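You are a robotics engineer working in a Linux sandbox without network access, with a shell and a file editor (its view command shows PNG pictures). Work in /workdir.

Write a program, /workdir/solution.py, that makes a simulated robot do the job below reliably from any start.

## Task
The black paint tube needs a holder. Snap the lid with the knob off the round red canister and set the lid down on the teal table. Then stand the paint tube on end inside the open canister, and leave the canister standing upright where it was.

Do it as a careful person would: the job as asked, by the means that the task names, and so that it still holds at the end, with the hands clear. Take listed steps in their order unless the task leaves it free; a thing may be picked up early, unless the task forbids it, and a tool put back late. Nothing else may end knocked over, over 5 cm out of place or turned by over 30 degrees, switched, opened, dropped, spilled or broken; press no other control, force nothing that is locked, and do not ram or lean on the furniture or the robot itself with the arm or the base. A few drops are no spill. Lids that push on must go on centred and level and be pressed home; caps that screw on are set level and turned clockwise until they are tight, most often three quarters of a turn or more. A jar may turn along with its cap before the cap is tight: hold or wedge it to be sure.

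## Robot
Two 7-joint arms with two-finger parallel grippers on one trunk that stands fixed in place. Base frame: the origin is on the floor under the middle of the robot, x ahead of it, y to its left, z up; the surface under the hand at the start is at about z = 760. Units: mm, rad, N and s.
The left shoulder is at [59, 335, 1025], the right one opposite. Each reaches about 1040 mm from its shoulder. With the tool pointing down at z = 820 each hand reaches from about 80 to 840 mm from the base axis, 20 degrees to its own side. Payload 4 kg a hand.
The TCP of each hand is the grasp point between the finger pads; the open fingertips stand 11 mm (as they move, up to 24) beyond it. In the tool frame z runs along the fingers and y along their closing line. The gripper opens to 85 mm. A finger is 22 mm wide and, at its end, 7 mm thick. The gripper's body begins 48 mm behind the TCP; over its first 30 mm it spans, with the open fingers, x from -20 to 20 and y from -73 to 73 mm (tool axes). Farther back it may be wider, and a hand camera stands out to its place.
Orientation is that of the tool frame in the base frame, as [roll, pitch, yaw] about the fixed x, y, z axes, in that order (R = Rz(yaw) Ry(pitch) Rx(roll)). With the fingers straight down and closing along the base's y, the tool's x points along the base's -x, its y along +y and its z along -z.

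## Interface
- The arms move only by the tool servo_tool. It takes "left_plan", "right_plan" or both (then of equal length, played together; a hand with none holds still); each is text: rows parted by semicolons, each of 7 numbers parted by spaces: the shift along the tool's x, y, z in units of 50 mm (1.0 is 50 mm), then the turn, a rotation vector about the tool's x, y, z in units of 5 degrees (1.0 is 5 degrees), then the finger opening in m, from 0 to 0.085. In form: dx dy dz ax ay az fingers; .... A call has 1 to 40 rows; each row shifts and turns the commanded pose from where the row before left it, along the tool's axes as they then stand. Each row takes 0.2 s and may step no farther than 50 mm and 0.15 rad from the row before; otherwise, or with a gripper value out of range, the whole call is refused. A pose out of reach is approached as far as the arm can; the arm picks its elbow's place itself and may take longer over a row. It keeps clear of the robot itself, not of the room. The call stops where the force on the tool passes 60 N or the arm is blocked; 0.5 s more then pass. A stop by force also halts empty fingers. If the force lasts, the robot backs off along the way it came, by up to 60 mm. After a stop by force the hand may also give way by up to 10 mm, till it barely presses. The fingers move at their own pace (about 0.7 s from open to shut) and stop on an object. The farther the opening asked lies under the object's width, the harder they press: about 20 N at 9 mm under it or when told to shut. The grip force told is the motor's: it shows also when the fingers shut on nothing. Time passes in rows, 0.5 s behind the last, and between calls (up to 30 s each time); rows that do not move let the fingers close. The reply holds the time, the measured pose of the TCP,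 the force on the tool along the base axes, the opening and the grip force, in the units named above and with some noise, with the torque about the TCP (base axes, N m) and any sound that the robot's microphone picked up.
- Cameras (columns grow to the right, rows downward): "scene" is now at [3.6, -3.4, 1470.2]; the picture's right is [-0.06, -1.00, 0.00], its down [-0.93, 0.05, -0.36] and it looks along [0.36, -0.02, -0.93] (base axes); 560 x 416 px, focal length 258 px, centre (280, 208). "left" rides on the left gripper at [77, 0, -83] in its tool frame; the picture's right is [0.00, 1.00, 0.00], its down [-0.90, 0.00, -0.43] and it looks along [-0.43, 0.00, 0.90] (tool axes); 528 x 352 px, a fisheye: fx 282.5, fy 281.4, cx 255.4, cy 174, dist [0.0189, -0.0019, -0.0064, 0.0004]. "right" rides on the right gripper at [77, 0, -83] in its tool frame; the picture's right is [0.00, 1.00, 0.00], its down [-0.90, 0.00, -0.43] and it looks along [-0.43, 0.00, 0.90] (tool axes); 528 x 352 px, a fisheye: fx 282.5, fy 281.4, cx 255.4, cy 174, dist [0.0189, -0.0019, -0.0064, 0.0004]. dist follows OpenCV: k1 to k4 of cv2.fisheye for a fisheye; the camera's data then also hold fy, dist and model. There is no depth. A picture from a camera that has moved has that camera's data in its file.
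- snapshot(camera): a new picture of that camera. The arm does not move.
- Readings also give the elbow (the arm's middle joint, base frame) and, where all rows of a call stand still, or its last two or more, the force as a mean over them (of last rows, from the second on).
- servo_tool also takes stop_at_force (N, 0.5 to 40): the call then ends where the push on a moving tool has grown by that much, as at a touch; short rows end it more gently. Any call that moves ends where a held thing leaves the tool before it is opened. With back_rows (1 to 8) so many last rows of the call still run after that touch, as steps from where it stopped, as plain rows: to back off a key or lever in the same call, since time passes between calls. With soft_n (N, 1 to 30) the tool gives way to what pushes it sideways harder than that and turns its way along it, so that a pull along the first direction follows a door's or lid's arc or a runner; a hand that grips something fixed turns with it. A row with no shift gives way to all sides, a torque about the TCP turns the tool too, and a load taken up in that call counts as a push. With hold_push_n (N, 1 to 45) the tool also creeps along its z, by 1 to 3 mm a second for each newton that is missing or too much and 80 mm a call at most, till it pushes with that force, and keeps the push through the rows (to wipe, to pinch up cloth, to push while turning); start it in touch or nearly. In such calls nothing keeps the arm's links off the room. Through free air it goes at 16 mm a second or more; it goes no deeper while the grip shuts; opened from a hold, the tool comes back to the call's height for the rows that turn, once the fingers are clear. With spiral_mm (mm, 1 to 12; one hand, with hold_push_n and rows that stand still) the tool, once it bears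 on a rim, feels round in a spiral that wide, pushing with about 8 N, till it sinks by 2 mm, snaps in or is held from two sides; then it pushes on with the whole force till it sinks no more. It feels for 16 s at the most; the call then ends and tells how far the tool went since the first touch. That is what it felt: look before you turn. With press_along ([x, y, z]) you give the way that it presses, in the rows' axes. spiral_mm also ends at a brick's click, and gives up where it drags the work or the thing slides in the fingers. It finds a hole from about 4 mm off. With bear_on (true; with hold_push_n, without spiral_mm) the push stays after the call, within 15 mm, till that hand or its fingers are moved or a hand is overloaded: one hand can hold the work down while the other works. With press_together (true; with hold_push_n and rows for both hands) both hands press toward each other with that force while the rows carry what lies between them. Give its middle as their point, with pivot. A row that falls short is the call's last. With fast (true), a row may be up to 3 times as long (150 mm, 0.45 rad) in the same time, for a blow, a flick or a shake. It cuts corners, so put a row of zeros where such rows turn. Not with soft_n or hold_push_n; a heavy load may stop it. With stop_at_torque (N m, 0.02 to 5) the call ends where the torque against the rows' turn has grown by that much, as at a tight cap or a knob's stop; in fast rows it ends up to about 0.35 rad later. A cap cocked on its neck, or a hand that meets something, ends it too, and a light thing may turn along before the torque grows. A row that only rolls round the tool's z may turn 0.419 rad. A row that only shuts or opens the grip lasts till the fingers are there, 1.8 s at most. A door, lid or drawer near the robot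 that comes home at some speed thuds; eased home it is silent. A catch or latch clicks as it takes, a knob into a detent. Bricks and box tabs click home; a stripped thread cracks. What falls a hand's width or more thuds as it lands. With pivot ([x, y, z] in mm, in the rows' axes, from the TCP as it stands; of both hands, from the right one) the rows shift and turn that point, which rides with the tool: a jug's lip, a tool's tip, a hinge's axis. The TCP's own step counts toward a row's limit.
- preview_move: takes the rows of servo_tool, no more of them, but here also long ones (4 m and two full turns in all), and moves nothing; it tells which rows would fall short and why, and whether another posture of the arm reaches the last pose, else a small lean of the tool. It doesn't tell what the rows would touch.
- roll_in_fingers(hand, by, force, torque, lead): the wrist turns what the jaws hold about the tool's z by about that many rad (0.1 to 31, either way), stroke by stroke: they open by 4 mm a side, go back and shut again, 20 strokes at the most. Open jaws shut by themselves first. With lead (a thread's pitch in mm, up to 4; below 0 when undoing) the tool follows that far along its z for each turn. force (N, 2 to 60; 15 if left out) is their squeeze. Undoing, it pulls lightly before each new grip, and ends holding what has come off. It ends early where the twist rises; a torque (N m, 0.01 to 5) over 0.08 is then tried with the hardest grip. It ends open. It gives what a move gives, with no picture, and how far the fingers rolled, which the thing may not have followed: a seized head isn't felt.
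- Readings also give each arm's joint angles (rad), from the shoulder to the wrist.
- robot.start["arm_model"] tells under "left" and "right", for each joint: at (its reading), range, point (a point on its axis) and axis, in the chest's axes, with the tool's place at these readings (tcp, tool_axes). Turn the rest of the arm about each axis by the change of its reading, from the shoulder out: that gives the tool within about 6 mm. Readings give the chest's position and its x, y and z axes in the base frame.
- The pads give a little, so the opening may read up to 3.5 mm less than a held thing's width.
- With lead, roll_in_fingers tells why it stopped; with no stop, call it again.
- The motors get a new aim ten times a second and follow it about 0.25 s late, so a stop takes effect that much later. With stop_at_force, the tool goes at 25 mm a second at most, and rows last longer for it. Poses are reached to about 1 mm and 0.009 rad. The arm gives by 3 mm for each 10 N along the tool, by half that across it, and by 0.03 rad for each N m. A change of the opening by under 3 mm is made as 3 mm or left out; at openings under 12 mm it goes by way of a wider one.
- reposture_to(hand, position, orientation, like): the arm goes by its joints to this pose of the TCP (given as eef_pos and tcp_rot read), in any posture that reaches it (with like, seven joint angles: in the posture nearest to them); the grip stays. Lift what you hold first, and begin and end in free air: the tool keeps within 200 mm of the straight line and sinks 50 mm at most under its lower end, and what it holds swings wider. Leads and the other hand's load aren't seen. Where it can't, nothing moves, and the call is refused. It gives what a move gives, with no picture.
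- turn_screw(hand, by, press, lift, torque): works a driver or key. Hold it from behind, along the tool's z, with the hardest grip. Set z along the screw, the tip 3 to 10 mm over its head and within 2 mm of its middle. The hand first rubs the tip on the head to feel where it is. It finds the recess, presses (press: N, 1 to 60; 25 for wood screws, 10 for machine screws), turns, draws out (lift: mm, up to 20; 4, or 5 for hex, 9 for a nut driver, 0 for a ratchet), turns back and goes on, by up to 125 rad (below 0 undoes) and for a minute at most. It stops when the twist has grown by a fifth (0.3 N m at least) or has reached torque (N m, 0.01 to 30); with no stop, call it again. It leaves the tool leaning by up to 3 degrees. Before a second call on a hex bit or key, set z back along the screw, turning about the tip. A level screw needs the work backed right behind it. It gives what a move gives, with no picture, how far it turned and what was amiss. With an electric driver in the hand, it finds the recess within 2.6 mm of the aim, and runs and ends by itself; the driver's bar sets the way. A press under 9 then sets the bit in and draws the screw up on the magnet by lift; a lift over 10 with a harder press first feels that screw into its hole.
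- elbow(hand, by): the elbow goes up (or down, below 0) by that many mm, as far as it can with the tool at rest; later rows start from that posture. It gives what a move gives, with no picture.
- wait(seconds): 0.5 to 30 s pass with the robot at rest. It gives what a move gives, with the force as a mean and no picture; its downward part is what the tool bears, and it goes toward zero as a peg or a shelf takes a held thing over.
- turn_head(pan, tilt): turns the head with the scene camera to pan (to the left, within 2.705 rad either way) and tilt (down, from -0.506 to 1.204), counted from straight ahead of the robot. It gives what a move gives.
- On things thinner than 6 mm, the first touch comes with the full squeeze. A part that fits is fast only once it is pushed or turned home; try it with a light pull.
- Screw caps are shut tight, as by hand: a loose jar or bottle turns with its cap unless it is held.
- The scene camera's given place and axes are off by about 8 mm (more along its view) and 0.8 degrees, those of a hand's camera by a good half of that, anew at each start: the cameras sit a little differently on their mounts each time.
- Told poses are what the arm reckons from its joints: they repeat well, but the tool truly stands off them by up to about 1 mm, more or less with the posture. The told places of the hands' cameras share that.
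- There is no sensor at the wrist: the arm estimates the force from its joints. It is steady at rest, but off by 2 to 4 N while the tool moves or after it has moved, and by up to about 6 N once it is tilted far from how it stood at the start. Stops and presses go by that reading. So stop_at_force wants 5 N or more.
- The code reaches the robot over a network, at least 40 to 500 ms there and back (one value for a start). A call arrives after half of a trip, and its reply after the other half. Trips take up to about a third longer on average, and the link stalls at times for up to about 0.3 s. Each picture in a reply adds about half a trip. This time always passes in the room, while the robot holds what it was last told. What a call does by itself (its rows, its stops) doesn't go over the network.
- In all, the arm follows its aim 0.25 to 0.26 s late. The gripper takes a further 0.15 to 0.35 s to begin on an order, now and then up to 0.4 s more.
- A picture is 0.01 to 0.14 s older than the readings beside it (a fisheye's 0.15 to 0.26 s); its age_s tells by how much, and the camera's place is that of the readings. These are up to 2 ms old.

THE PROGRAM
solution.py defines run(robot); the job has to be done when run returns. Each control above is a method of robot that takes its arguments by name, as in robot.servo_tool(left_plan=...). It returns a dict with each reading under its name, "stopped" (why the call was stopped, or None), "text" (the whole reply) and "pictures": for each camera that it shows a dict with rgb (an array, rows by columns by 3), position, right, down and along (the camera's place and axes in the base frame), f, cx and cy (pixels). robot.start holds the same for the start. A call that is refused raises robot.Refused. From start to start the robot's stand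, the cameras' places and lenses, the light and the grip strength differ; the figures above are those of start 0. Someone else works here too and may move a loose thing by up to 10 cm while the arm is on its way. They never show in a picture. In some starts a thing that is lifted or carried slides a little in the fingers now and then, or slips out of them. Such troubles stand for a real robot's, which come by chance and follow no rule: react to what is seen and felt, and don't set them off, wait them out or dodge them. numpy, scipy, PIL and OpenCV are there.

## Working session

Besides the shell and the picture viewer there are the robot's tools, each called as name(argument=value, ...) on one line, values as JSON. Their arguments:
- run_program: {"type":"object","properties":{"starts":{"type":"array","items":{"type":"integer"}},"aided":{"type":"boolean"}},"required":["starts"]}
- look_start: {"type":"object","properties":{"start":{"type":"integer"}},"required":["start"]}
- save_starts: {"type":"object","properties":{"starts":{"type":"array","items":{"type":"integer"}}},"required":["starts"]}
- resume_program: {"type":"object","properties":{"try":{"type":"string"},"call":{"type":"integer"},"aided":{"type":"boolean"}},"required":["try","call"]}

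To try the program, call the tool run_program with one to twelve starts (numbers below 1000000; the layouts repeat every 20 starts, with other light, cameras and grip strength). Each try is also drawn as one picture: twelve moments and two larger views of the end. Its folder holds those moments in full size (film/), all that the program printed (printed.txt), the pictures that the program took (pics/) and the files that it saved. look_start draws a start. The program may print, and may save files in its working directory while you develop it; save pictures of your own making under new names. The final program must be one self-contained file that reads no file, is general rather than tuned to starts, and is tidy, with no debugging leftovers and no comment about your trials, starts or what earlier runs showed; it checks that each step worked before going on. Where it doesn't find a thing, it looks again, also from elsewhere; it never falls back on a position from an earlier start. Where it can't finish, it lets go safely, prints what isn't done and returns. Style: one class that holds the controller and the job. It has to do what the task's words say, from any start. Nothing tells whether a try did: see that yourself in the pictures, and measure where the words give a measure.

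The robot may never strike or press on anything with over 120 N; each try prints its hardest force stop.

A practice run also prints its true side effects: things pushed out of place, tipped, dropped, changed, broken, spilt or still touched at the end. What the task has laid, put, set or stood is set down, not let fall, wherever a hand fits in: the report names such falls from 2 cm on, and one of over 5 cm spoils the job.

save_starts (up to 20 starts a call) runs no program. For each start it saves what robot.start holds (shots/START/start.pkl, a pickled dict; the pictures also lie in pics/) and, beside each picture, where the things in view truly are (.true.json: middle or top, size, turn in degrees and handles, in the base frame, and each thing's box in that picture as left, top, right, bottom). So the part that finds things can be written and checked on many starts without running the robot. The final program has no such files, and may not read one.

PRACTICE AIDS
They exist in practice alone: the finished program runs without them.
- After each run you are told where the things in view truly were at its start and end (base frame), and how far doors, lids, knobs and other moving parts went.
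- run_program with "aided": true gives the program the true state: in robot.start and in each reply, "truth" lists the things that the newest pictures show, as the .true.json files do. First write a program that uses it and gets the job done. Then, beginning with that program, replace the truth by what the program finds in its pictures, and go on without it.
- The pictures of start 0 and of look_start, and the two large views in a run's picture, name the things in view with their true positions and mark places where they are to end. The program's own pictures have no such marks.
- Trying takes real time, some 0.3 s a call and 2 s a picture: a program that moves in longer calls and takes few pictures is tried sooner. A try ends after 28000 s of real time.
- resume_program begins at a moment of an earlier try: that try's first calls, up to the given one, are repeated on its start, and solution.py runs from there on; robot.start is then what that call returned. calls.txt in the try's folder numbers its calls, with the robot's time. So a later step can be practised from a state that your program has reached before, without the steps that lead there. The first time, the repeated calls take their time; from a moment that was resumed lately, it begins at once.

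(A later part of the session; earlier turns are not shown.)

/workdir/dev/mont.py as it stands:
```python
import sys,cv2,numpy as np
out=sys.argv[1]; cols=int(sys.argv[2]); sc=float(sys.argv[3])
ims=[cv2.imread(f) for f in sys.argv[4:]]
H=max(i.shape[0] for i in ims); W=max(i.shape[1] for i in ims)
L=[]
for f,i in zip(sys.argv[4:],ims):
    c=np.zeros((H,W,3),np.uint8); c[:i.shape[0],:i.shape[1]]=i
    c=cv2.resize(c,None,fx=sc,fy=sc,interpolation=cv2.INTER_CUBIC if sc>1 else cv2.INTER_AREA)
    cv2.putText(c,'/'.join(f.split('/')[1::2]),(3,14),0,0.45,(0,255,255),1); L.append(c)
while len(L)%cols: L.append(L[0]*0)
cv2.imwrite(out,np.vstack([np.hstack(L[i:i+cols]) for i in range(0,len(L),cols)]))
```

```bash
cd /workdir && wc -l dev/job.py && sed -n 1,420p dev/job.py
```

```text
870 dev/job.py
"""Take the lid off the red canister, set it on the table and stand the paint tube in the canister.

The left arm does the work and sees through its hand camera. A thing is found by fitting the
outline of its model to the picture. Poses are 4 x 4 matrices in the base frame, lengths are in mm.
A step that goes wrong raises RuntimeError; the hand then lets go safely and the step starts anew.
"""
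from itertools import product

import cv2
import numpy as np
from scipy.optimize import least_squares
from scipy.spatial.transform import Rotation


class Job:
    TABLE = 760.0
    UP = np.array([0.0, 0.0, 1.0])
    ATTEMPTS = 6

    # Models, as rings of (place on the axis, offset along x, radius along x, radius along y).
    CANISTER = [(0, 0, 43, 43), (80, 0, 43, 43)]
    LID = [(0, 0, 45.5, 45.5), (11, 0, 45.5, 45.5), (14, 0, 43.5, 43.5), (26, 0, 8, 8)]
    TUBE = [(-69.3, -14.5, 1, 18), (-10, -6, 9.5, 17.3), (42, 0, 14.8, 15.2), (68, 1, 13, 13)]
    OVERTURNED_TUBE = [(-69.3, -14.5, 1, 18), (-10, -7.5, 9.5, 17.3), (42, 0, 14.8, 15.2),
                       (68, 5.8, 13, 13)]
    FLOOR = 4.0          # over the canister's foot: its floor,
    SEAT = 66.0          # the edge of the lid when it is on,
    RIM = 80.0           # and its rim
    SKIRT = 6.5          # over the lid's edge: the middle of its skirt,
    KNOB = 39.0          # its knob,
    KNOB_TOP = 44.0      # the knob's top,
    KNOB_GRIP = 49.0     # and the TCP when the fingertips reach the lid's dome
    CAP = np.array([0.0, 0.0, 69.5])       # points of the tube: z runs to the cap, x is its top
    BLOB = np.array([10.5, 0.0, 42.0])     # the dried green paint behind the cap
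    WAIST = np.array([1.0, 0.0, -27.5])    # where the fingers hold it, clear of the canister's rim
    TUBE_GRIP_DIP = np.radians(65)         # between the fingers and the tube
    HAND_SIDE = np.array([0.26, 0.97, 0.0])    # where the hand is, seen from the standing tube

    OPEN = 85.0
    REACH = 760.0
    SHOULDER = np.array([59.0, 335.0])
    FAR_LOOK = 320.0     # the TCP's height over the table when it looks for a thing
    TURNING_HEIGHT = 250.0
    LOOKOUTS = [(350, 100), (350, -120), (520, 0), (520, 220), (330, 320)]
    LOOKOUT_RANGE = (300, -160), (560, 350)
    POSTURE = [-0.25, 0.4, -1.05, 1.5, 0.35, 1.45, 2.3]
    RIGHT_HAND_PARKED = (370.0, -460.0, 1200.0)
    MAP_PITCH = 4.0

    def __init__(self, robot):
        self.robot = robot
        self.state = robot.start
        self.troubles = (RuntimeError, ValueError, cv2.error, robot.Refused)
        self.opening = {"left": self.OPEN, "right": self.OPEN}
        self.canister_model = self.solid(self.CANISTER)
        self.lid_model = self.solid(self.LID)
        self.skirt_model = self.solid(self.LID[:-1]) - self.SKIRT * self.UP
        self.closed_model = np.vstack([self.canister_model, self.lid_model + self.SEAT * self.UP])
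        self.tube_model = self.solid(self.TUBE)
        self.overturned_tube_model = self.solid(self.OVERTURNED_TUBE)
        self.map = np.dstack(np.meshgrid(np.arange(100, 850, self.MAP_PITCH),
                                         np.arange(-520, 600, self.MAP_PITCH), indexing="ij"))
        self.mount = np.eye(4)   # takes the hand camera, in the tool frame, to where it truly sits
        self.views = []          # the last two pictures
        self.bare = None         # on the map: 1 where the table is bare, 0 where it is not
        self.canister = None     # the middle of the canister's foot
        self.handled = set()     # the things that have been in the hand
        self.picked_at = None    # the hand's pose when it took what it now holds
        self.hold = None         # the held thing's pose in the tool frame
        self.held_width = 0.0

    # ------------------------------------------------------------------ the job

    def run(self):
        """The tube's step looks for itself whether the canister is open, so it is tried even if
        a lid that has fallen could not be set down anew."""
        steps = {"setting the lid on the table": self.remove_lid,
                 "standing the paint tube in the canister": self.stand_tube}
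        ready = self.persist(self.get_ready)
        undone = [name for name, step in steps.items() if not (ready and self.persist(step))]
        if undone:
            print(f"Not done: {'; '.join(undone)}.")
        else:
            print("Done: the lid lies on the table and the paint tube stands in the canister.")

    def persist(self, step):
        for _ in range(self.ATTEMPTS):
            try:
                step()
                return True
            except self.troubles as trouble:
                print(f"Setback: {trouble}")
                self.let_go()
        return False

    def let_go(self):
        """Put what the hand holds back where it was taken, and lift the hand clear."""
        try:
            if self.hold is not None:
                self.rise(210)
                self.travel(self.shifted(self.picked_at, 40 * self.UP))
        except self.troubles as trouble:
            print(f"Setback while putting back: {trouble}")
        try:
            if self.hold is not None:
                self.move(self.at_height(self.hand(), 20), step=6, touch=6)
                self.release()
            self.rise(210)
        except self.troubles as trouble:
            print(f"Setback while letting go: {trouble}")

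    def get_ready(self):
        right = self.hand("right")
        for place in ([*right[:2, 3], self.RIGHT_HAND_PARKED[2]], self.RIGHT_HAND_PARKED):
            if self.play(self.rows(self.pose(place, right[:3, :3]), side="right"), side="right"):
                raise RuntimeError("the right arm could not be moved out of the way")
        self.mount = self.search("outline of the fingers", self.see_fingertips)

    def remove_lid(self):
        lid, spot = self.find_lid_and_spot()
        if self.is_hemmed_in(lid):
            print("The lid is left where it fell on the table: the hand has no room there.")
            return
        self.take_lid(lid)
        lid = self.set_lid_down(spot)
        if not self.is_on_table(self.home_in("lid", lid, self.see_lid, self.lid_grip)):
            raise RuntimeError("the lid is not seen lying on the table")

    def find_lid_and_spot(self):
        """Map the table from over the lid, again if a close look finds the lid elsewhere."""
        lid = self.search("lid", self.see_lid, self.canister)
        for _ in range(self.ATTEMPTS):
            if self.canister is None or self.is_seated(lid):
                self.canister = self.under(lid)
            place = lid[:3, 3]
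            spot = self.search("free spot", lambda view: self.see_free_spot(view, lid), place)
            if not self.is_hemmed_in(lid):
                lid = self.home_in("lid", lid, self.see_lid, self.lid_grip)
            if np.linalg.norm(lid[:3, 3] - place) < 30:
                return lid, spot
        raise RuntimeError("the lid does not stay in one place")

    def take_lid(self, lid):
        if self.is_knob_up(lid):
            self.reach(self.lid_grip(lid), 50)
            self.confirm("lid", lid, self.see_knob, 6)
            self.grasp("lid", lid, 18.5, 25)
        else:
            self.reach(self.lid_grip(lid), 36)
            self.grasp("lid", lid, 0.6, 12)

    def set_lid_down(self, spot):
        """Lift the lid over the canister's rim, carry it clear, and lower it until it touches."""
        def holding(place, height):
            return self.pose([*place, self.TABLE + height], self.picked_at[:3, :3])

        lid, start = self.hand() @ self.hold, self.hand()[:2, 3]
        hang = self.KNOB_GRIP + (0 if self.is_knob_up(lid) else 20)
        end = spot + (start - lid[:2, 3]) / 2
        aside = start + (end - start) * 105 / max(np.linalg.norm(end - start), 105)
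        clear = max(self.RIM + hang + 19, self.height(self.hand()) + 30)
        self.move(holding(start, clear), step=8)
        self.move(holding(aside, clear), step=25)
        touched = (self.move(holding(end, hang + 25), step=10, touch=8)
                   or self.move(holding(end, self.KNOB_GRIP - 12), step=3, touch=6))
        if not touched or self.height(self.hand()) > hang + 22:
            raise RuntimeError("the lid did not come down on the table")
        lid = self.hand() @ self.hold
        self.release()
        return lid

    def stand_tube(self):
        if "paint tube" in self.handled and self.tube_is_in_canister():
            return
        self.find_canister()
        tube = self.take_tube()
        if self.lies_awkwardly(tube):
            self.turn_tube(tube)
            self.take_tube()
        self.put_tube_in()
        self.move(self.hand() @ self.pose([0, 0, -80]))
        if not self.tube_is_in_canister():
            raise RuntimeError("the paint tube is not seen standing in the canister")

    def take_tube(self):
        """Pick the tube up and tell how it lay."""
        tube = self.search("paint tube", self.see_lying_tube)
        tube = self.search("paint tube", self.see_lying_tube, tube[:3, 3])
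        tube = self.home_in("paint tube", tube, self.see_lying_tube, self.tube_grip)
        self.reach(self.tube_grip(tube), 60)
        self.confirm("paint tube", tube, self.see_lying_tube, 7)
        self.grasp("paint tube", tube, 28, 42)
        self.move(self.shifted(self.hand(), 30 * self.UP), step=10)
        return tube

    def turn_tube(self, tube):
        """Lay the held tube down again, turned to suit the slanted grip."""
        ways = [self.lying([*tube[:2, 3], heading]) for heading in (-0.3, -1.1, 0.4, -1.8)]
        goal = min(ways, key=self.lies_awkwardly) @ np.linalg.inv(self.hold)
        self.travel(self.shifted(goal, 35 * self.UP))
        if not self.move(self.shifted(goal, -10 * self.UP), step=3, touch=6):
            raise RuntimeError("the paint tube did not come down on the table")
        self.release()

    def put_tube_in(self):
        """Lower the held tube, plumb and cap first, until it stands on the canister's floor."""
        for _ in range(self.ATTEMPTS):
            if not self.enter_canister():
                self.find_canister()
                continue
            self.move(self.holding_tube(self.FLOOR + 10))
            if self.move(self.holding_tube(self.FLOOR - 12), step=2, touch=5):
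                self.measure_hold()
                if self.turn_between(self.hand(), self.holding_tube(self.FLOOR)) < 0.06:
                    self.release()
                    return
        raise RuntimeError("the paint tube could not be brought down in the canister")

    def enter_canister(self):
        """Bring the held tube's cap into the canister; tell whether the canister was there."""
        self.travel(self.holding_tube(self.RIM + 30, beyond=70))
        self.measure_hold()
        self.move(self.holding_tube(self.RIM + 25), step=25)
        if not self.canister_is_below(self.measure_hold()):
            return False
        self.move(self.holding_tube(self.RIM + 25))
        touched = self.move(self.holding_tube(self.FLOOR + 15), step=5, touch=8)
        return not touched and self.canister_is_below(self.measure_hold())

    def find_canister(self):
        self.canister = self.search("open canister", self.see_canister, self.canister)

    def tube_is_in_canister(self):
        tube = self.plumb(self.canister, self.FLOOR)
        for back in (80, 220):
            self.travel(self.at_height(self.tube_grip(tube) @ self.pose([0, 0, -back]), 200))
            if self.see_standing_tube(self.look(), tube) is not None:
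                return True
        return False

    # ------------------------------------------------------------------ poses of things and grips

    def is_knob_up(self, lid):
        return lid[2, 2] > 0

    def is_seated(self, lid):
        return self.is_knob_up(lid) and abs(self.height(lid) - self.SEAT) < 8

    def is_on_table(self, lid):
        lowest = self.apply(lid, np.vstack([self.lid_model, self.KNOB_TOP * self.UP]))[:, 2].min()
        ring = lid[:3, 3] + self.solid([(0, 0, 65, 65)])
        return lowest < self.TABLE + 8 and self.share_not_bare(ring) < 0.65

    def is_hemmed_in(self, lid):
        return self.is_on_table(lid) and self.crowding(self.lid_grip(lid)) > 0.03

    def crowding(self, grip):
        """How much of the table under the gripper is taken by other things."""
        outline = self.box(np.arange(-24, 25, 4), np.arange(-68, 69, 4), (0,))
        return self.share_not_bare(self.apply(grip, outline))

    def share_not_bare(self, points):
        cells = (points[None, :, :2] - self.map[0, 0]) / self.MAP_PITCH
        return np.mean(self.sample(self.bare, cells[..., ::-1]) < 0.1)

    def lid_grip(self, lid):
        """The hand's pose for holding the lid, turned to where it has most room: by the knob or,
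        if that is underneath, by the skirt where it is plumb."""
        grips = []
        for yaw in np.radians(np.arange(-30, 150, 10)):
            back = [-np.cos(yaw), -np.sin(yaw), 0]
            if self.is_knob_up(lid):
                knob = self.apply(lid, self.KNOB_GRIP * self.UP)
                grips.append((self.pose(knob, self.axes(-lid[:3, 2], back)), 0.02 * abs(yaw)))
                continue
            axes = self.axes(-self.UP, back)
            across = self.axes(lid[:3, 2], axes[:, 1])[:, 0]
            grips += [(self.pose(lid[:3, 3] + side * across + 13.5 * self.UP, axes),
                       0.02 * abs(yaw) + 5 * across[2] ** 2) for side in (-44.5, 44.5)]
        if self.is_seated(lid):
            return min(grips, key=lambda grip: grip[1])[0]
        return min(grips, key=lambda grip: grip[1] + self.crowding(grip[0]))[0]

    def lies_awkwardly(self, tube):
        """Whether the slanted grip would be out of reach or run the camera into the canister."""
        towards = self.SHOULDER - tube[:2, 3]
        camera = self.apply(tube, np.array([0, 0, -140]))
        return (tube[:2, 2] @ towards > 0.05 * np.linalg.norm(towards)
                or np.linalg.norm(camera - self.canister) < 100)

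    def tube_grip(self, tube):
        """The hand's pose for holding the tube: slanted, so that the hand is clear of the table
        when the tube lies and clear of the canister when it stands; straight down if it lies
        awkwardly."""
        dip, back = (np.pi / 2, 8.5) if self.lies_awkwardly(tube) else (self.TUBE_GRIP_DIP, 12.5)
        axes = self.axes([-np.sin(dip), 0, np.cos(dip)], [0, 0, -1])
        return tube @ self.pose(self.WAIST - back * axes[:, 2], axes)

    def holding_tube(self, height, beyond=0):
        """The hand's pose that has the held tube plumb over the canister, or that far beyond."""
        tube = self.plumb(self.canister - beyond * self.HAND_SIDE, height)
        return tube @ np.linalg.inv(self.hold)

    def lying(self, place):
        """The tube's pose when it lies on the table at (x, y, heading of its cap)."""
        x, y, heading = place
        axes = self.axes([np.cos(heading), np.sin(heading), 0], self.UP)
        return self.pose([x, y, self.TABLE + 15], axes)

    def plumb(self, place, height):
        """The tube's pose when it is balanced on end, with its cap that high over the place."""
        axes = self.axes(0.015 * self.HAND_SIDE - self.UP, self.HAND_SIDE)
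        return self.pose([place[0], place[1], self.TABLE + height] - axes @ self.CAP, axes)

    # ------------------------------------------------------------------ getting hold of things

    def search(self, name, see, near=None):
        """Look down from over the place where the thing was last, then from elsewhere."""
        for place in ([] if near is None else [near]) + self.LOOKOUTS:
            self.reposture(self.over(np.clip(place[:2], *self.LOOKOUT_RANGE), self.FAR_LOOK))
            found = see(self.look())
            if found is not None:
                return found
        raise RuntimeError(f"the {name} was not found")

    def home_in(self, name, thing, see, grip):
        """Hover over the thing until a close look agrees with the one before; return its pose."""
        for _ in range(self.ATTEMPTS):
            self.travel(self.shifted(grip(thing), 80 * self.UP))
            seen = see(self.look(), thing)
            if seen is None:
                seen = self.search(name, see, thing[:3, 3])
            elif self.apart(grip(seen), grip(thing)) < 18:
                return seen
            thing = seen
        raise RuntimeError(f"the {name} could not be made out from close by")

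    def reach(self, grip, opening):
        self.opening["left"] = opening
        self.move(self.shifted(grip, 45 * self.UP))
        if self.move(grip, step=5, touch=8):
            raise RuntimeError("the fingers met something on their way down")

    def confirm(self, name, thing, see, leeway):
        seen = see(self.look(), thing)
        if seen is None or self.apart(seen, thing) > leeway:
            raise RuntimeError(f"the {name} is not between the fingers")

    def grasp(self, name, thing, narrowest, widest):
        self.set_fingers(0.0)
        self.held_width = self.state["left_finger_gap"]
        if not narrowest < self.held_width < widest:
            self.release()
            raise RuntimeError(f"the fingers did not close on the {name}")
        self.handled.add(name)
        self.picked_at, self.hold = self.hand(), np.linalg.inv(self.hand()) @ thing

    def release(self):
        self.hold = None
        self.set_fingers(min(self.held_width + 24, self.OPEN))

    def check_load(self, stopped):
        if self.hold is None:
            return
        if stopped:
            self.state = self.robot.wait(seconds=0.5)
        if self.state["left_finger_gap"] < self.held_width / 3:
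            self.release()
            raise RuntimeError("what the hand held has slipped out")

    # ------------------------------------------------------------------ moving

    def hand(self, side="left"):
        turn = Rotation.from_euler("xyz", self.state[f"{side}_tcp_rot"])
        return self.pose(self.state[f"{side}_eef_pos"], turn.as_matrix())

    def rows(self, goal, step=40.0, side="left"):
        start = self.hand(side)
        shift = goal[:3, 3] - start[:3, 3]
        turn = Rotation.from_matrix(start[:3, :3].T @ goal[:3, :3]).as_rotvec()
        count = 1 + int(max(np.linalg.norm(shift) / step, np.linalg.norm(turn) / 0.1))
        rows = []
        for i in range(count):
            axes = start[:3, :3] @ Rotation.from_rotvec(turn * i / count).as_matrix()
            row = [*(shift @ axes / count / 50), *(np.degrees(turn) / count / 5),
                   self.opening[side] / 1000]
            rows.append(" ".join(f"{value:.5f}" for value in row))
        return rows

    def play(self, rows, side="left", **options):
        """Run the rows; tell why they were stopped, if they were."""
        for first in range(0, len(rows), 40):
            plan = {f"{side}_plan": "; ".join(rows[first:first + 40])}
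            self.state = self.robot.servo_tool(**plan, **options)
            if self.state["stopped"]:
                return self.state["stopped"]
        return None

    def move(self, goal, step=40.0, touch=None):
        """Go straight to the goal. With touch (N), stop at a contact and tell if there was one."""
        stopped = self.play(self.rows(goal, step), **({"stop_at_force": touch} if touch else {}))
        self.check_load(stopped)
        if stopped and not touch:
            raise RuntimeError(f"the arm was stopped: {stopped}")
        if not stopped and np.linalg.norm(self.hand()[:3, 3] - goal[:3, 3]) > 12:
            raise RuntimeError("the arm fell short of a pose")
        return bool(stopped)

    def rise(self, height):
        if self.height(self.hand()) < height - 5:
            self.move(self.at_height(self.hand(), height))

    def travel(self, goal):
        """Go to the goal over the things on the table, opening an empty hand once it is clear."""
        if self.turn_between(self.hand(), goal) > 0.7:
            self.reposture(self.at_height(goal, self.TURNING_HEIGHT))
        height = max(190, self.height(goal))
        self.rise(height)
        if self.hold is None:
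            self.opening["left"] = self.OPEN
```

```bash
cd /workdir && sed -n 420,870p dev/job.py
```

```text
            self.opening["left"] = self.OPEN
        self.move(self.at_height(goal, height))
        if self.height(goal) < height:
            self.move(goal)

    def reposture(self, goal):
        """Go by the joints, high over the table, ending in the arm's usual elbow-up posture.
        If the robot finds no way there, it is asked again."""
        self.rise(self.TURNING_HEIGHT)
        if self.hold is None and self.opening["left"] < self.OPEN:
            self.set_fingers(self.OPEN)
        angles = Rotation.from_matrix(goal[:3, :3]).as_euler("xyz")
        yaw = (np.arctan2(-goal[1, 0], -goal[0, 0]) + 1.4) % (2 * np.pi) - 1.4
        posture = [*self.POSTURE[:6], float(np.clip(self.POSTURE[6] - yaw, -3, 3))]
        for attempts_left in reversed(range(self.ATTEMPTS)):
            try:
                self.state = self.robot.reposture_to(hand="left", position=goal[:3, 3].tolist(),
                                                     orientation=angles.tolist(), like=posture)
                break
            except self.robot.Refused:
                if not attempts_left:
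                    raise
        self.check_load(self.state["stopped"])
        if self.state["stopped"]:
            raise RuntimeError(f"the arm was stopped: {self.state['stopped']}")

    def set_fingers(self, opening):
        self.opening["left"] = opening
        self.play([f"0 0 0 0 0 0 {opening / 1000:.5f}"] * 3)

    # ------------------------------------------------------------------ finding things

    def look(self):
        """A picture from the left hand, with the camera's place corrected and the hand masked."""
        view = dict(self.robot.snapshot(camera="left")["pictures"]["left"])
        view["hand"] = self.hand()
        told = self.pose(view["position"], np.column_stack([view["right"], view["down"],
                                                            view["along"]]))
        camera = view["hand"] @ self.mount @ np.linalg.inv(view["hand"]) @ told
        view["position"], view["axes"] = camera[:3, 3], camera[:3, :3]
        red, green, blue = cv2.split(cv2.GaussianBlur(view["rgb"].astype(np.float32), (0, 0), 0.7))
        view["red"] = np.clip((red - green) / (red + green + 30), -0.15, 0.2)
        view["yellow"] = (green - blue) / (green + blue + 30)
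        view["green"] = np.minimum(view["yellow"], -1.5 * view["red"])
        view["dark"] = -np.log(np.maximum(red, green) + 30)
        view["whole"] = view["clear"] = np.pad(np.ones_like(red[2:-2, 2:-2]), 2)
        gripper = self.gripper(self.state["left_finger_gap"])
        view = self.masked(view, [self.apply(view["hand"], part) for part in gripper])
        self.views = self.views[-1:] + [view]
        return view

    def see_fingertips(self, view):
        """The camera's shift, and its roll about the line to the TCP, by the open fingers."""
        half = self.OPEN / 2
        pads = [self.box((-9.6, 9.6), (s * half, s * (half + 7.6)), (-26, 11)) for s in (-1, 1)]
        links = [np.vstack([self.box((-8, 16), (s * 46, s * 60), (2,)),
                            self.box((-8, 20), (s * 46, s * 80), (-30,))]) for s in (-1, 1)]
        links.append(self.box((-25, 15), (-60, 60), (-20, -35)))
        view = dict(view, clear=view["whole"])
        line = self.apply(np.linalg.inv(view["hand"]), view["position"])

        def mount(x):
            roll = np.radians(x[3]) * line / np.linalg.norm(line)
            return self.pose(x[:3], Rotation.from_rotvec(roll).as_matrix())

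        def seen(x, parts):
            return [self.apply(view["hand"] @ np.linalg.inv(mount(x)), part) for part in parts]

        for shift in sorted(self.box((0, -8, 8), (0, -5, 5), (0, -9, 9)), key=np.linalg.norm):
            x = np.append(shift, 0)
            for reach in (16, 12, 6, 3, 3):
                x, trust = self.fit([self.masked(view, seen(x, links))], "dark", x, (reach,),
                                    lambda x: seen(x, pads), lambda x: x[3:], in_view=0.2)
            if trust > 0.88 and np.linalg.norm(x[:3]) < 25 and abs(x[3]) < 1.5:
                return mount(x)
        return None

    def gripper(self, gap):
        """Convex parts that cover the fingers and their links, in the tool frame."""
        half, tip = gap / 2, 11 + 12.5 * np.sqrt(max(0.0, 1 - (gap / self.OPEN) ** 2))
        parts = []
        for s in (-1, 1):
            pad = self.box((-12, 12), (s * (half - 1.5), s * (half + 9)), (tip + 2, tip - 38))
            parts.append(np.vstack([pad, self.box((-12, 14), (s * (half + 16),), (tip - 10,)),
                                    self.box((-12, 20), (s * (half + 25),), (-35,))]))
            parts.append(self.box((-12, 20), (s * (half + 5), s * 80), (tip - 32, -48)))
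        return parts

    def see_lid(self, view, last=None):
        """The lid's pose: the middle of its edge, with z toward the knob."""
        lid = self.see_level_lid(view)
        return self.see_fallen_lid(view, last) if lid is None and "lid" in self.handled else lid

    def see_level_lid(self, view):
        best, best_trust = None, 0.65
        for model, edge in ((self.closed_model, self.SEAT), (self.lid_model, 0.0)):
            for x, y, _ in self.candidates(view, "red", edge + 10, 0, 43):
                place, _ = self.fit([view], "red", (x, y), (12, 6),
                                    lambda x: [model + [*x, self.TABLE]])
                foot, trust = self.fit([view], "red", (*place, self.TABLE), (6, 3, 3),
                                       lambda x: [model + x], lambda x: [0.1 * (x[2] - self.TABLE)])
                distance = view["position"][2] - self.TABLE - edge
                if abs(foot[2] - self.TABLE) < (distance / 80) ** 2:
                    foot = np.append(place, self.TABLE)
                if trust > best_trust and self.TABLE <= foot[2] < self.TABLE + 25:
                    lid = self.see_knob(view, self.pose(foot + edge * self.UP))
                    if lid is not None:
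                        best, best_trust = lid, trust
        return best

    def see_fallen_lid(self, view, last):
        """A lid that lies askew or on its knob. One picture leaves its tilt in doubt, so the
        one before is fitted with it."""
        def lying(x):
            return self.pose(x[:3], Rotation.from_rotvec([*np.radians(x[3:]), 0]).as_matrix())

        places = [(x, y, self.TABLE + height) for height in (30, self.RIM)
                  for x, y, _ in self.candidates(view, "red", height, 0, 38)]
        if last is not None:
            places.append(last[:3, 3])
        best, best_trust = None, 0.75
        for place in places:
            for tilt in ((25, 0), (-25, 0), (0, 25), (0, -25)):
                x, trust = self.fit(self.views, "red", (*place, *tilt), (16, 8, 3, 3),
                                    lambda x: [self.apply(lying(x), self.skirt_model)], in_view=0.6)
                face = self.apply(lying(x), 0.6 * self.skirt_model)[None]
                red = max(np.median(self.sample(each["red"], self.project(each, face)))
                          for each in self.views)
                if trust > best_trust and red > 0.15 and 0 < self.height(lying(x)) < self.RIM + 40:
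                    best, best_trust = lying(x), trust
        if best is None:
            return None
        edge = self.pose(-self.SKIRT * self.UP)
        lid = self.see_knob(view, best @ edge)
        return best @ np.diag([1, -1, -1, 1]) @ edge if lid is None else lid

    def see_knob(self, view, lid):
        """The lid's pose, centred on the wooden knob that is seen near its middle."""
        offsets = np.dstack(np.meshgrid(np.arange(-24.0, 25), np.arange(-24.0, 25), [self.KNOB]))
        pixels = self.project(view, self.apply(lid, offsets))
        yellow, red = self.sample(view["yellow"], pixels), self.sample(view["red"], pixels)
        wood = (yellow > np.median(yellow) + 0.06) & (red > 0.02)
        count, labels, stats, _ = cv2.connectedComponentsWithStats(wood.astype(np.uint8))
        if count < 2:
            return None
        label = 1 + stats[1:, cv2.CC_STAT_AREA].argmax()
        _, _, width, length, area = stats[label]
        if area < 150 or max(width, length) > 34:
            return None
        return lid @ self.pose(offsets[labels == label].mean(0) - self.KNOB * self.UP)

    def see_canister(self, view):
        """The middle of the foot of the open, upright canister."""
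        guesses = [(x, y) for x, y, _ in self.candidates(view, "red", self.SEAT, 0, 43)]
        if self.canister is not None:
            guesses.append(self.canister[:2])
        if self.hold is not None:
            view = self.masked(view, [self.apply(view["hand"] @ self.hold, 1.1 * self.tube_model)])
        best, best_trust = None, 0.6
        for guess in guesses:
            place, trust = self.fit([view], "red", guess, (12, 6, 3, 3),
                                    lambda x: [self.canister_model + [*x, self.TABLE]])
            foot = np.append(place, self.TABLE)
            lidless = all(self.see_knob(view, self.pose(foot + edge * self.UP)) is None
                          for edge in (0, self.SEAT))
            if trust > best_trust and lidless:
                best, best_trust = foot, trust
        return best

    def canister_is_below(self, view):
        """Whether, past the held tube, the canister's inside is seen where it should be."""
        view = self.masked(view, [self.apply(view["hand"] @ self.hold, 1.15 * self.tube_model)])
        disc = self.solid([(40, 0, radius, radius) for radius in range(6, 40, 4)])
        pixels = self.project(view, (self.canister + disc)[None])
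        red = self.sample(view["red"], pixels)[self.sample(view["clear"], pixels) > 0.99]
        return len(red) > 10 and (red > -0.045).mean() > 0.8

    def see_free_spot(self, view, lid):
        """The place near the canister with the most bare, smooth teal table around it."""
        light = np.log(cv2.GaussianBlur(view["rgb"][..., 0].astype(np.float32), (0, 0), 1) + 30)
        grain = np.abs(light - cv2.GaussianBlur(light, (0, 0), 2.5))
        bare = (view["red"] < -0.015) * view["clear"] * np.maximum(1 - grain / 0.05, 0)
        if not self.is_seated(lid):
            under_lid = self.silhouette(view, self.apply(lid, 1.2 * self.lid_model))
            cv2.fillConvexPoly(bare, under_lid, 0.8)
        self.bare = self.from_above(view, bare, 0)
        room = cv2.GaussianBlur(self.bare, (0, 0), 50 / self.MAP_PITCH)
        distance = np.linalg.norm(self.map - self.canister[:2], axis=-1)
        spot = self.map[np.unravel_index(np.argmax(room - 0.0005 * distance), room.shape)]
        under = self.map[np.linalg.norm(self.map - spot, axis=-1) < 70]
        return spot if self.share_not_bare(under) < 0.03 else None

    def see_lying_tube(self, view, last=None):
        bars = self.candidates(view, "dark", 10, 52, 17)
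        guesses = [(x, y, heading + flip) for x, y, heading in bars for flip in (0, np.pi)]
        if last is not None:
            guesses = [guess for guess in guesses if np.linalg.norm(guess[:2] - last[:2, 3]) < 60]
            guesses.append((*last[:2, 3], np.arctan2(last[1, 2], last[0, 2])))
        models = [self.tube_model] + [self.overturned_tube_model] * ("paint tube" in self.handled)
        best, best_trust = None, 0.6 if last is None else 0.45
        for guess, model in product(guesses, models):
            x, trust = self.fit([view], "dark", guess, (12, 6, 3, 3),
                                lambda x: [self.apply(self.lying(x), model)])
            trust += self.tube_likeness(view, self.lying(x))
            if trust > best_trust:
                best, best_trust = self.lying(x), trust
        return best

    def tube_likeness(self, view, tube):
        """What colours add to the trust in a tube's outline: it has to be dark between lighter
        sides with little red about, and the green blob tells its ends apart."""
        zone = self.box((0,), np.arange(-28, 29, 4), np.arange(-55, 60, 5)).reshape(15, -1, 3)
        strips = self.project(view, self.apply(tube, zone))
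        dark = self.sample((view["dark"] + 6) * view["clear"], strips)
        contrast = np.percentile(dark[3:12], 75) - np.median(dark[[0, 1, -2, -1]])
        if contrast < 0.3 or np.mean(self.sample(view["red"], strips) > 0.15) > 0.14:
            return -1.0
        patch = self.BLOB + self.box((0,), np.arange(-8, 9, 2), np.arange(-16, 17, 2))
        green = self.sample(view["green"], self.project(view, self.apply(tube, patch[None])))
        return 0.15 if np.percentile(green, 85) > 0.04 else 0.0

    def measure_hold(self):
        """Look how the tube sits in the fingers, by its outline and its paint blob."""
        view = self.look()
        held = view["hand"] @ self.hold

        def slid(x):
            turn = Rotation.from_rotvec(np.radians(x[3:])).as_matrix()
            return held @ self.pose(self.WAIST + x[:3] - turn @ self.WAIST, turn)

        blob = self.see_blob(view, held)
        seen = view
        if blob is not None:
            seen = dict(view, clear=view["clear"].copy())
            cv2.circle(seen["clear"], blob.astype(int).tolist(), 32, 0, -1)

        def further(x):
            row = self.project(view, self.apply(slid(x), self.BLOB))[1]
            return np.r_[0.3 * x, [0 if blob is None else row - blob[1]] * 20]

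        x, trust = self.fit([seen], "dark", np.zeros(6), (24, 12, 6, 3, 3),
                            lambda x: [self.apply(slid(x), self.tube_model)], further, in_view=0.4)
        if trust > 0.5:
            self.hold = np.linalg.inv(view["hand"]) @ slid(x)
        return view

    def see_blob(self, view, tube):
        """The pixel in the middle of the green paint on the tube."""
        u, v = self.project(view, self.apply(tube, self.BLOB)).astype(int)
        window = np.s_[max(v - 30, 0):v + 16, max(u - 28, 0):u + 29]
        green = cv2.GaussianBlur(view["green"], (0, 0), 1)[window]
        if green.size == 0 or green.max() < 0.07:
            return None
        _, labels, stats, middles = cv2.connectedComponentsWithStats(
            (green > 0.7 * green.max()).astype(np.uint8))
        label = labels.flat[green.argmax()]
        if not 15 < stats[label, cv2.CC_STAT_AREA] < 500:
            return None
        return middles[label] + [window[1].start, window[0].start]

    def see_standing_tube(self, view, tube):
        cap = self.apply(tube, self.CAP)

        def standing(x):
            axes = Rotation.from_rotvec(np.radians(x[2:])).as_matrix() @ tube[:3, :3]
            return self.pose(cap + [x[0], x[1], 0] - axes @ self.CAP, axes)

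        best, best_trust = None, 0.5
        for lean in self.box((0, -12, 12), (0, -12, 12), (0,)):
            x, trust = self.fit([view], "dark", [0, 0, *lean], (24, 12, 6, 3, 3),
                                lambda x: [self.apply(standing(x), self.tube_model)],
                                lambda x: np.tile(x * [0.5, 0.5, 0, 0, 0.01], 20))
            if trust > best_trust:
                best, best_trust = standing(x), trust
        return best

    # ------------------------------------------------------------------ working with pictures

    def from_above(self, view, image, height):
        """The image laid out on the map, as if all that it shows were that high over the table."""
        points = np.dstack([self.map, np.full(self.map.shape[:2], self.TABLE + height)])
        return self.sample(image, self.project(view, points))

    def candidates(self, view, feature, height, half_length, radius):
        """(x, y, heading) of the few places where a disc or round-ended bar stands out most."""
        clear = self.from_above(view, view["clear"], height)
        values = self.from_above(view, view[feature], height) * clear
        span = np.arange(-25, 26) * self.MAP_PITCH
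        dx, dy = np.meshgrid(span, span, indexing="ij")
        headings = np.arange(0, np.pi, np.pi / 18 if half_length else np.pi)
        scores = []
        for heading in headings:
            along = np.abs(dx * np.cos(heading) + dy * np.sin(heading))
            across = dy * np.cos(heading) - dx * np.sin(heading)
            outside = np.hypot(np.maximum(along - half_length, 0), across) - radius
            ring, means = (outside > 8) & (outside < 26), []
            for zone in (outside < -3, ring & (across > 0), ring & (across < 0)):
                kernel = (zone / zone.sum()).astype(np.float32)
                seen = cv2.filter2D(clear, -1, kernel)
                means.append(cv2.filter2D(values, -1, kernel) / np.where(seen > 0.5, seen, np.nan))
            scores.append(np.nan_to_num(means[0] - np.maximum(means[1], means[2])))
        score, heading = np.max(scores, 0), headings[np.argmax(scores, 0)]
        score[np.linalg.norm(self.map, axis=-1) > self.REACH] = 0
        found = []
        while len(found) < (10 if half_length else 5) and score.max() > 0.1:
            best = np.unravel_index(score.argmax(), score.shape)
            found.append((*self.map[best], heading[best]))
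            score[np.linalg.norm(self.map - self.map[best], axis=-1) < 50] = 0
        return found

    def fit(self, views, feature, guess, reaches, parts, further=lambda x: [], in_view=0.8):
        """Adjust x until the outlines of the convex parts(x) lie on edges in all the views.

        There is a round for each reach; further(x) gives more residuals. Returns x and the share
        of the visible outline that lies on an edge, where at least in_view counts as visible.
        """
        x = np.array(guess, float)
        for reach in reaches:
            misses, found, visible = zip(*(self.edges(view, feature, parts(x), reach)
                                           for view in views))
            if np.mean(found, axis=1).min() < 0.15:
                return x, 0.0
            x = least_squares(
                lambda x: np.concatenate([miss(parts(x)) for miss in misses] + [further(x)]),
                x, loss="cauchy", f_scale=max(1.0, reach / 3), x_scale="jac", max_nfev=12).x
        return x, min((np.abs(miss(parts(x))) < 1.5).sum() / max(seen.sum(), in_view * len(seen))
                      for miss, seen in zip(misses, visible))

    def edges(self, view, feature, parts, reach):
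        """Look within reach (pixels) across the parts' outlines for where the feature falls off.

        Returns a function that tells by how much moved parts miss these edges, then which points
        of the outlines have an edge, and which are visible.
        """
        blends, pixels, normals = zip(*(self.outline(view, part) for part in parts))
        pixels, normals = np.vstack(pixels), np.vstack(normals)
        steps = np.arange(-reach - 1.5, reach + 1.6, 0.5)
        lines = pixels[:, None] + steps[:, None] * normals[:, None]
        values, clear = self.sample(view[feature], lines), self.sample(view["clear"], lines) > 0.99
        fall = (values[:, :-6] - values[:, 6:]) * (clear[:, :-6] & clear[:, 6:])
        near = np.abs(np.arange(fall.shape[1]) - fall.argmax(1)[:, None]) <= 4
        weights = np.maximum(fall - 0.6 * fall.max(1)[:, None], 0) * near + 1e-12
        edges = pixels + (weights @ steps[3:-3] / weights.sum(1))[:, None] * normals
        visible = clear[:, len(steps) // 2]
        found = visible & (fall.max(1) > {"red": 0.06, "dark": 0.2}[feature])

        def miss(moved):
            points = np.vstack([blend @ part for blend, part in zip(blends, moved)])
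            return ((self.project(view, points) - edges) * normals).sum(1)[found]

        return miss, found, visible

    def outline(self, view, part, count=120):
        """Points round the outline of a convex part: as blends of its points, as pixels, and the
        outward normals there."""
        rays = part - view["position"]
        rays = rays @ self.axes(rays.mean(0), view["axes"][:, 0])
        flat = (rays[:, :2] / np.maximum(rays[:, 2:], 1)).astype(np.float32)
        corners = cv2.convexHull(flat, returnPoints=False)[:, 0]
        corners = np.append(corners, corners[0])
        run = np.append(0, np.cumsum(np.linalg.norm(np.diff(flat[corners], axis=0), axis=1)))
        at = np.interp((np.arange(count) + 0.5) * run[-1] / count, run, np.arange(len(corners)))
        first, second = corners[at.astype(int)], corners[at.astype(int) + 1]
        blends = np.zeros((count, len(part)))
        blends[np.arange(count), first] = 1 - at % 1
        blends[np.arange(count), second] = at % 1
        pixels = self.project(view, blends @ part)
        ahead = self.project(view, blends @ part + 0.01 * (part[second] - part[first])) - pixels
        ahead /= np.linalg.norm(ahead, axis=1, keepdims=True) + 1e-12
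        return blends, pixels, ahead[:, ::-1] * [1, -1]

    def silhouette(self, view, part):
        return np.round(self.outline(view, part)[1]).astype(np.int32)

    def masked(self, view, parts):
        clear = view["clear"].copy()
        for part in parts:
            cv2.fillConvexPoly(clear, self.silhouette(view, part), 0)
        return dict(view, clear=clear)

    @staticmethod
    def project(view, points):
        x, y, z = np.moveaxis((points - view["position"]) @ view["axes"], -1, 0)
        radius = np.hypot(x, y) + 1e-9
        angle = np.minimum(np.arctan2(radius, z), 1.6)
        scale = angle * np.polyval([*view["dist"][::-1], 1.0], angle ** 2) / radius
        return np.stack([view["cx"] + view["f"] * x * scale,
                         view["cy"] + view["fy"] * y * scale], axis=-1)

    @staticmethod
    def sample(image, pixels):
        return cv2.remap(image, pixels.astype(np.float32), None, cv2.INTER_LINEAR)

    # ------------------------------------------------------------------ geometry

    def over(self, place, height):
        """The pose with the fingers straight down, that high over the place on the table."""
        return self.pose([place[0], place[1], self.TABLE + height], self.axes(-self.UP, [-1, 0, 0]))

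    def height(self, pose):
        return pose[2, 3] - self.TABLE

    def at_height(self, pose, height):
        return self.shifted(pose, (height - self.height(pose)) * self.UP)

    def shifted(self, pose, shift):
        return self.pose(shift) @ pose

    def under(self, pose):
        return self.at_height(pose, 0)[:3, 3]

    def apart(self, pose, other):
        """How far two poses lie from each other, within 70 mm along their axes."""
        ends = 70 * np.vstack([np.eye(3), -np.eye(3)])
        return np.linalg.norm(self.apply(pose, ends) - self.apply(other, ends), axis=1).max()

    @staticmethod
    def turn_between(pose, other):
        return Rotation.from_matrix(pose[:3, :3].T @ other[:3, :3]).magnitude()

    @staticmethod
    def pose(position, axes=np.eye(3)):
        pose = np.eye(4)
        pose[:3, :3], pose[:3, 3] = axes, position
        return pose

    @staticmethod
    def apply(pose, points):
        return points @ pose[:3, :3].T + pose[:3, 3]

    @staticmethod
    def axes(z, x):
        """The rotation with this z axis whose x axis is nearest to this x."""
        z = np.asarray(z, float) / np.linalg.norm(z)
        y = np.cross(z, x)
        y /= np.linalg.norm(y)
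        return np.column_stack([np.cross(y, z), y, z])

    @staticmethod
    def box(xs, ys, zs):
        return np.array([[x, y, z] for x in xs for y in ys for z in zs], float)

    @staticmethod
    def solid(rings):
        angles = np.linspace(0, 2 * np.pi, 36, endpoint=False)
        return np.array([[offset + x_radius * np.cos(angle), y_radius * np.sin(angle), z]
                         for z, offset, x_radius, y_radius in rings for angle in angles])


def run(robot):
    Job(robot).run()
```

View /workdir/runs/044_start35/film.png

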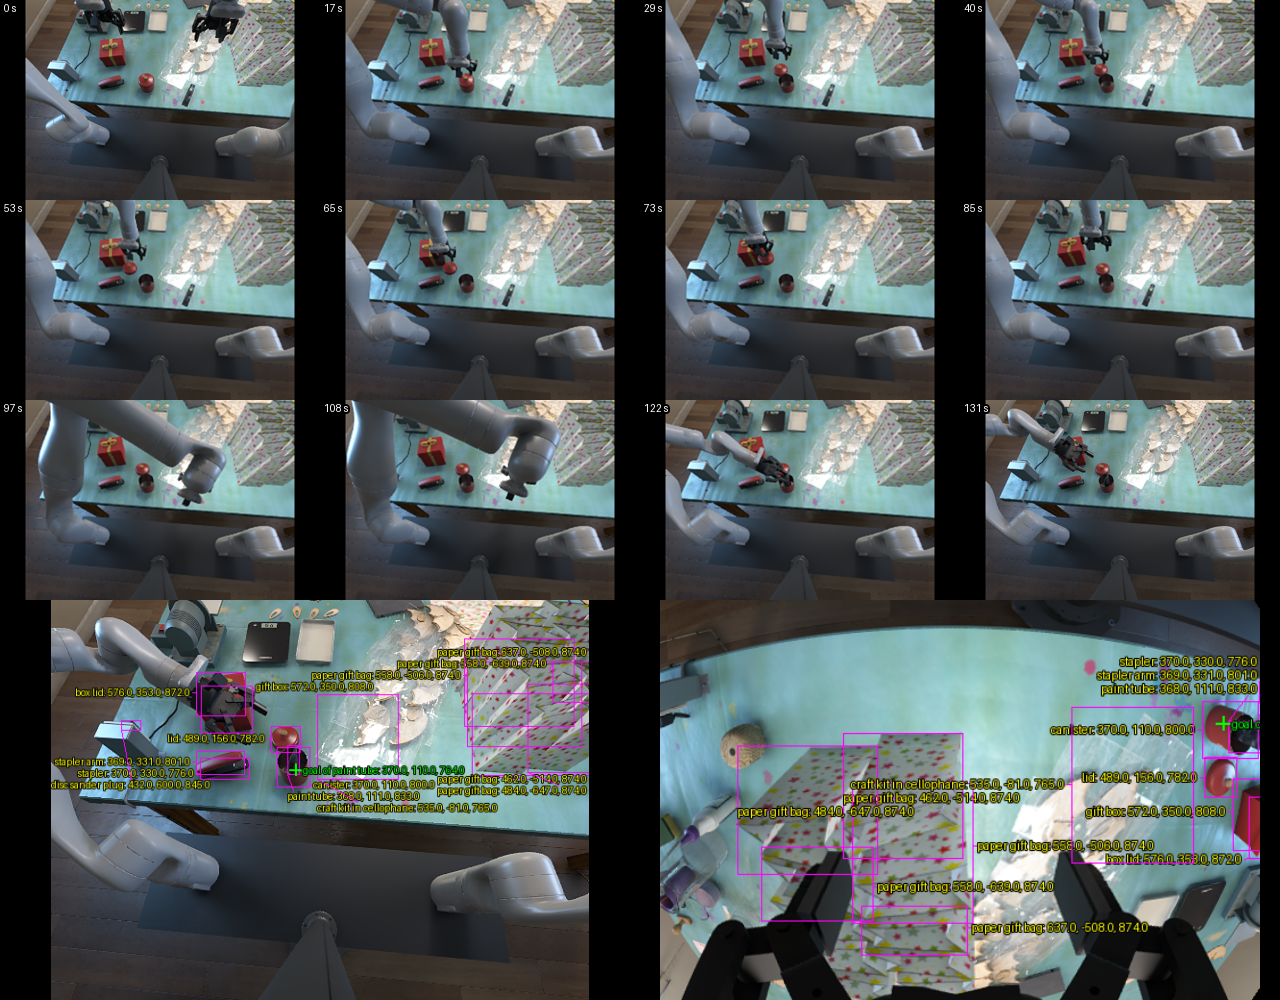

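```bash
cd /workdir && python3 - <<'E'
from PIL import Image
import glob
fs=sorted(glob.glob('runs/044_start35/film/*.png'))
ims=[Image.open(f) for f in fs]
print(ims[0].size)
W,H=ims[0].size
sel=[3,4,5,6,7,8]
box=(int(W*0.25),int(H*0.05),int(W*0.6),int(H*0.5))
cs=[ims[i].crop(box) for i in sel]
w,h=cs[0].size
s=2.2
out=Image.new('RGB',(int(w*s)*3,int(h*s)*2))
for k,c in enumerate(cs):
    out.paste(c.resize((int(w*s),int(h*s)),Image.LANCZOS),((k%3)*int(w*s),(k//3)*int(h*s)))
out.save('v/f35.png'); print(out.size)
E
python3 dev/mont.py v/p35.png 3 0.9 runs/044_start35/pics/{038,052,054,057,061,075}_left.png; cat dev/mk.sh; cat dev/log.py; cat dev/x3.py; cat dev/lg.sh
```

```text
(640, 400)
(1476, 792)
#!/bin/sh
cd /workdir; cat dev/job.py dev/log.py $* > solution.py; python3 -c "import ast;ast.parse(open('solution.py').read())"


class Logged(Job):
    def __init__(s, robot):
        super().__init__(robot)
        s.f=open('log.txt','w'); s.known={}; s.n=0
        np.set_printoptions(precision=1,suppress=True,linewidth=200)
        s.note(robot.start)
    def log(s,*a): print(*a,file=s.f,flush=True)
    def note(s,r):
        for t in r.get('truth',[]):
            if t['name'] in('canister','lid','paint tube','gift box','stapler'):
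                v=np.array(t['centre']+[t['tilt'],t['yaw']]); o=s.known.get(t['name'])
                if o is None or np.abs(o-v).max()>0.5:
                    s.log('      TRUE',t['name'],v); s.known[t['name']]=v
    def rep(s,what):
        ex=[l[:110] for l in s.state['text'].split('\n') if not l.startswith(('left_','right_','chest','head','clock','left joints','right joints'))]
        s.log(f"t={s.state['clock']:.1f}",what,s.hand()[:3,3],s.hand()[:3,2].round(2).tolist(),'gap',s.state['left_finger_gap'],'q',np.array(s.state['left_joint angles']),ex or '')
        s.note(s.state)
    def play(s,*a,**k):
        r=super().play(*a,**k); s.rep('play'); return r
    def reposture(s,*a,**k):
        try: return super().reposture(*a,**k)
        finally: s.rep('repo')
    def look(s):
        real=s.robot.snapshot
        class P:
            def snapshot(_,**k):
                r=real(**k); s.note(r); return r
        rb=s.robot; s.robot=P()
        try: v=super().look()
        finally: s.robot=rb
        s.n+=1; s.log('   look',s.n,'cal',s.mount[:3,3]); return v
    def measure_hold(s):
        h=s.hold; v=super().measure_hold(); P=v['hand']@s.hold
        s.log('   hold',P[:3,3],'lean',np.degrees(-P[:3,2]),'FAILED' if h is s.hold else ''); return v
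    def canister_is_below(s,view):
        r=super().canister_is_below(view)
        view = s.masked(view, [s.apply(view["hand"] @ s.hold, 1.1 * s.tube_model)])
        disc = s.solid([(40, 0, radius, radius) for radius in range(6, 40, 4)])
        pixels = s.project(view, (s.canister + disc)[None])
        red = s.sample(view["red"], pixels)[s.sample(view["clear"], pixels) > 0.99]
        s.log('   below',r,len(red),len(red) and np.percentile(red,[3,10,50]).round(3).tolist()); return r
    def take_lid(s,lid):
        g=s.lid_grip(lid); s.log('   take',g[:3,3],'yaw',round(np.degrees(np.arctan2(-g[1,0],-g[0,0]))),'crowd',round(s.crowding(g),3),'ontable',s.is_on_table(lid)); super().take_lid(lid)
    def see_free_spot(s,view,lid):
        r=super().see_free_spot(view,lid); cv2.imwrite(f'bare{s.n}.png',(255*s.bare[::-1,::-1]).astype(np.uint8)); s.log('   spot',r); return r
    def let_go(s):
        s.log('LETGO'); super().let_go()
def _wrap(n):
    def f(s,*a,**k):
        r=getattr(Job,n)(s,*a,**k)
        s.log('  ',n,r if r is None or r.ndim==1 else (r[:3,3],np.degrees(r[:3,2]),round(float(np.degrees(np.arctan2(r[1,2],r[0,2]))),1))); return r
    setattr(Logged,n,f)
for _n in('see_level_lid','see_fallen_lid','see_canister','see_lying_tube','see_standing_tube'): _wrap(_n)
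def run(robot):
    Logged(robot).run()
class X(Logged):
    def get_ready(s):
        super().get_ready()
        s.handled.add('lid'); s.canister=np.array([*s.known['canister'][:2],760.])
    def stand_tube(s): pass
def run(robot): X(robot).run()
#!/bin/sh
# compact log view: lg.sh RUN [from] [to]
sed -n "${2:-1},${3:-\$}p" /workdir/runs/$1/log.txt | grep -v ' look ' | sed 's/ q \[[^]]*\]//; s/array//g; s/stopped in row/row/; s/ (left hand)//; s/the force on the tool changed.*/force/' | tr -s ' ' | sed 's/\[ /[/g' | cut -c1-150
```

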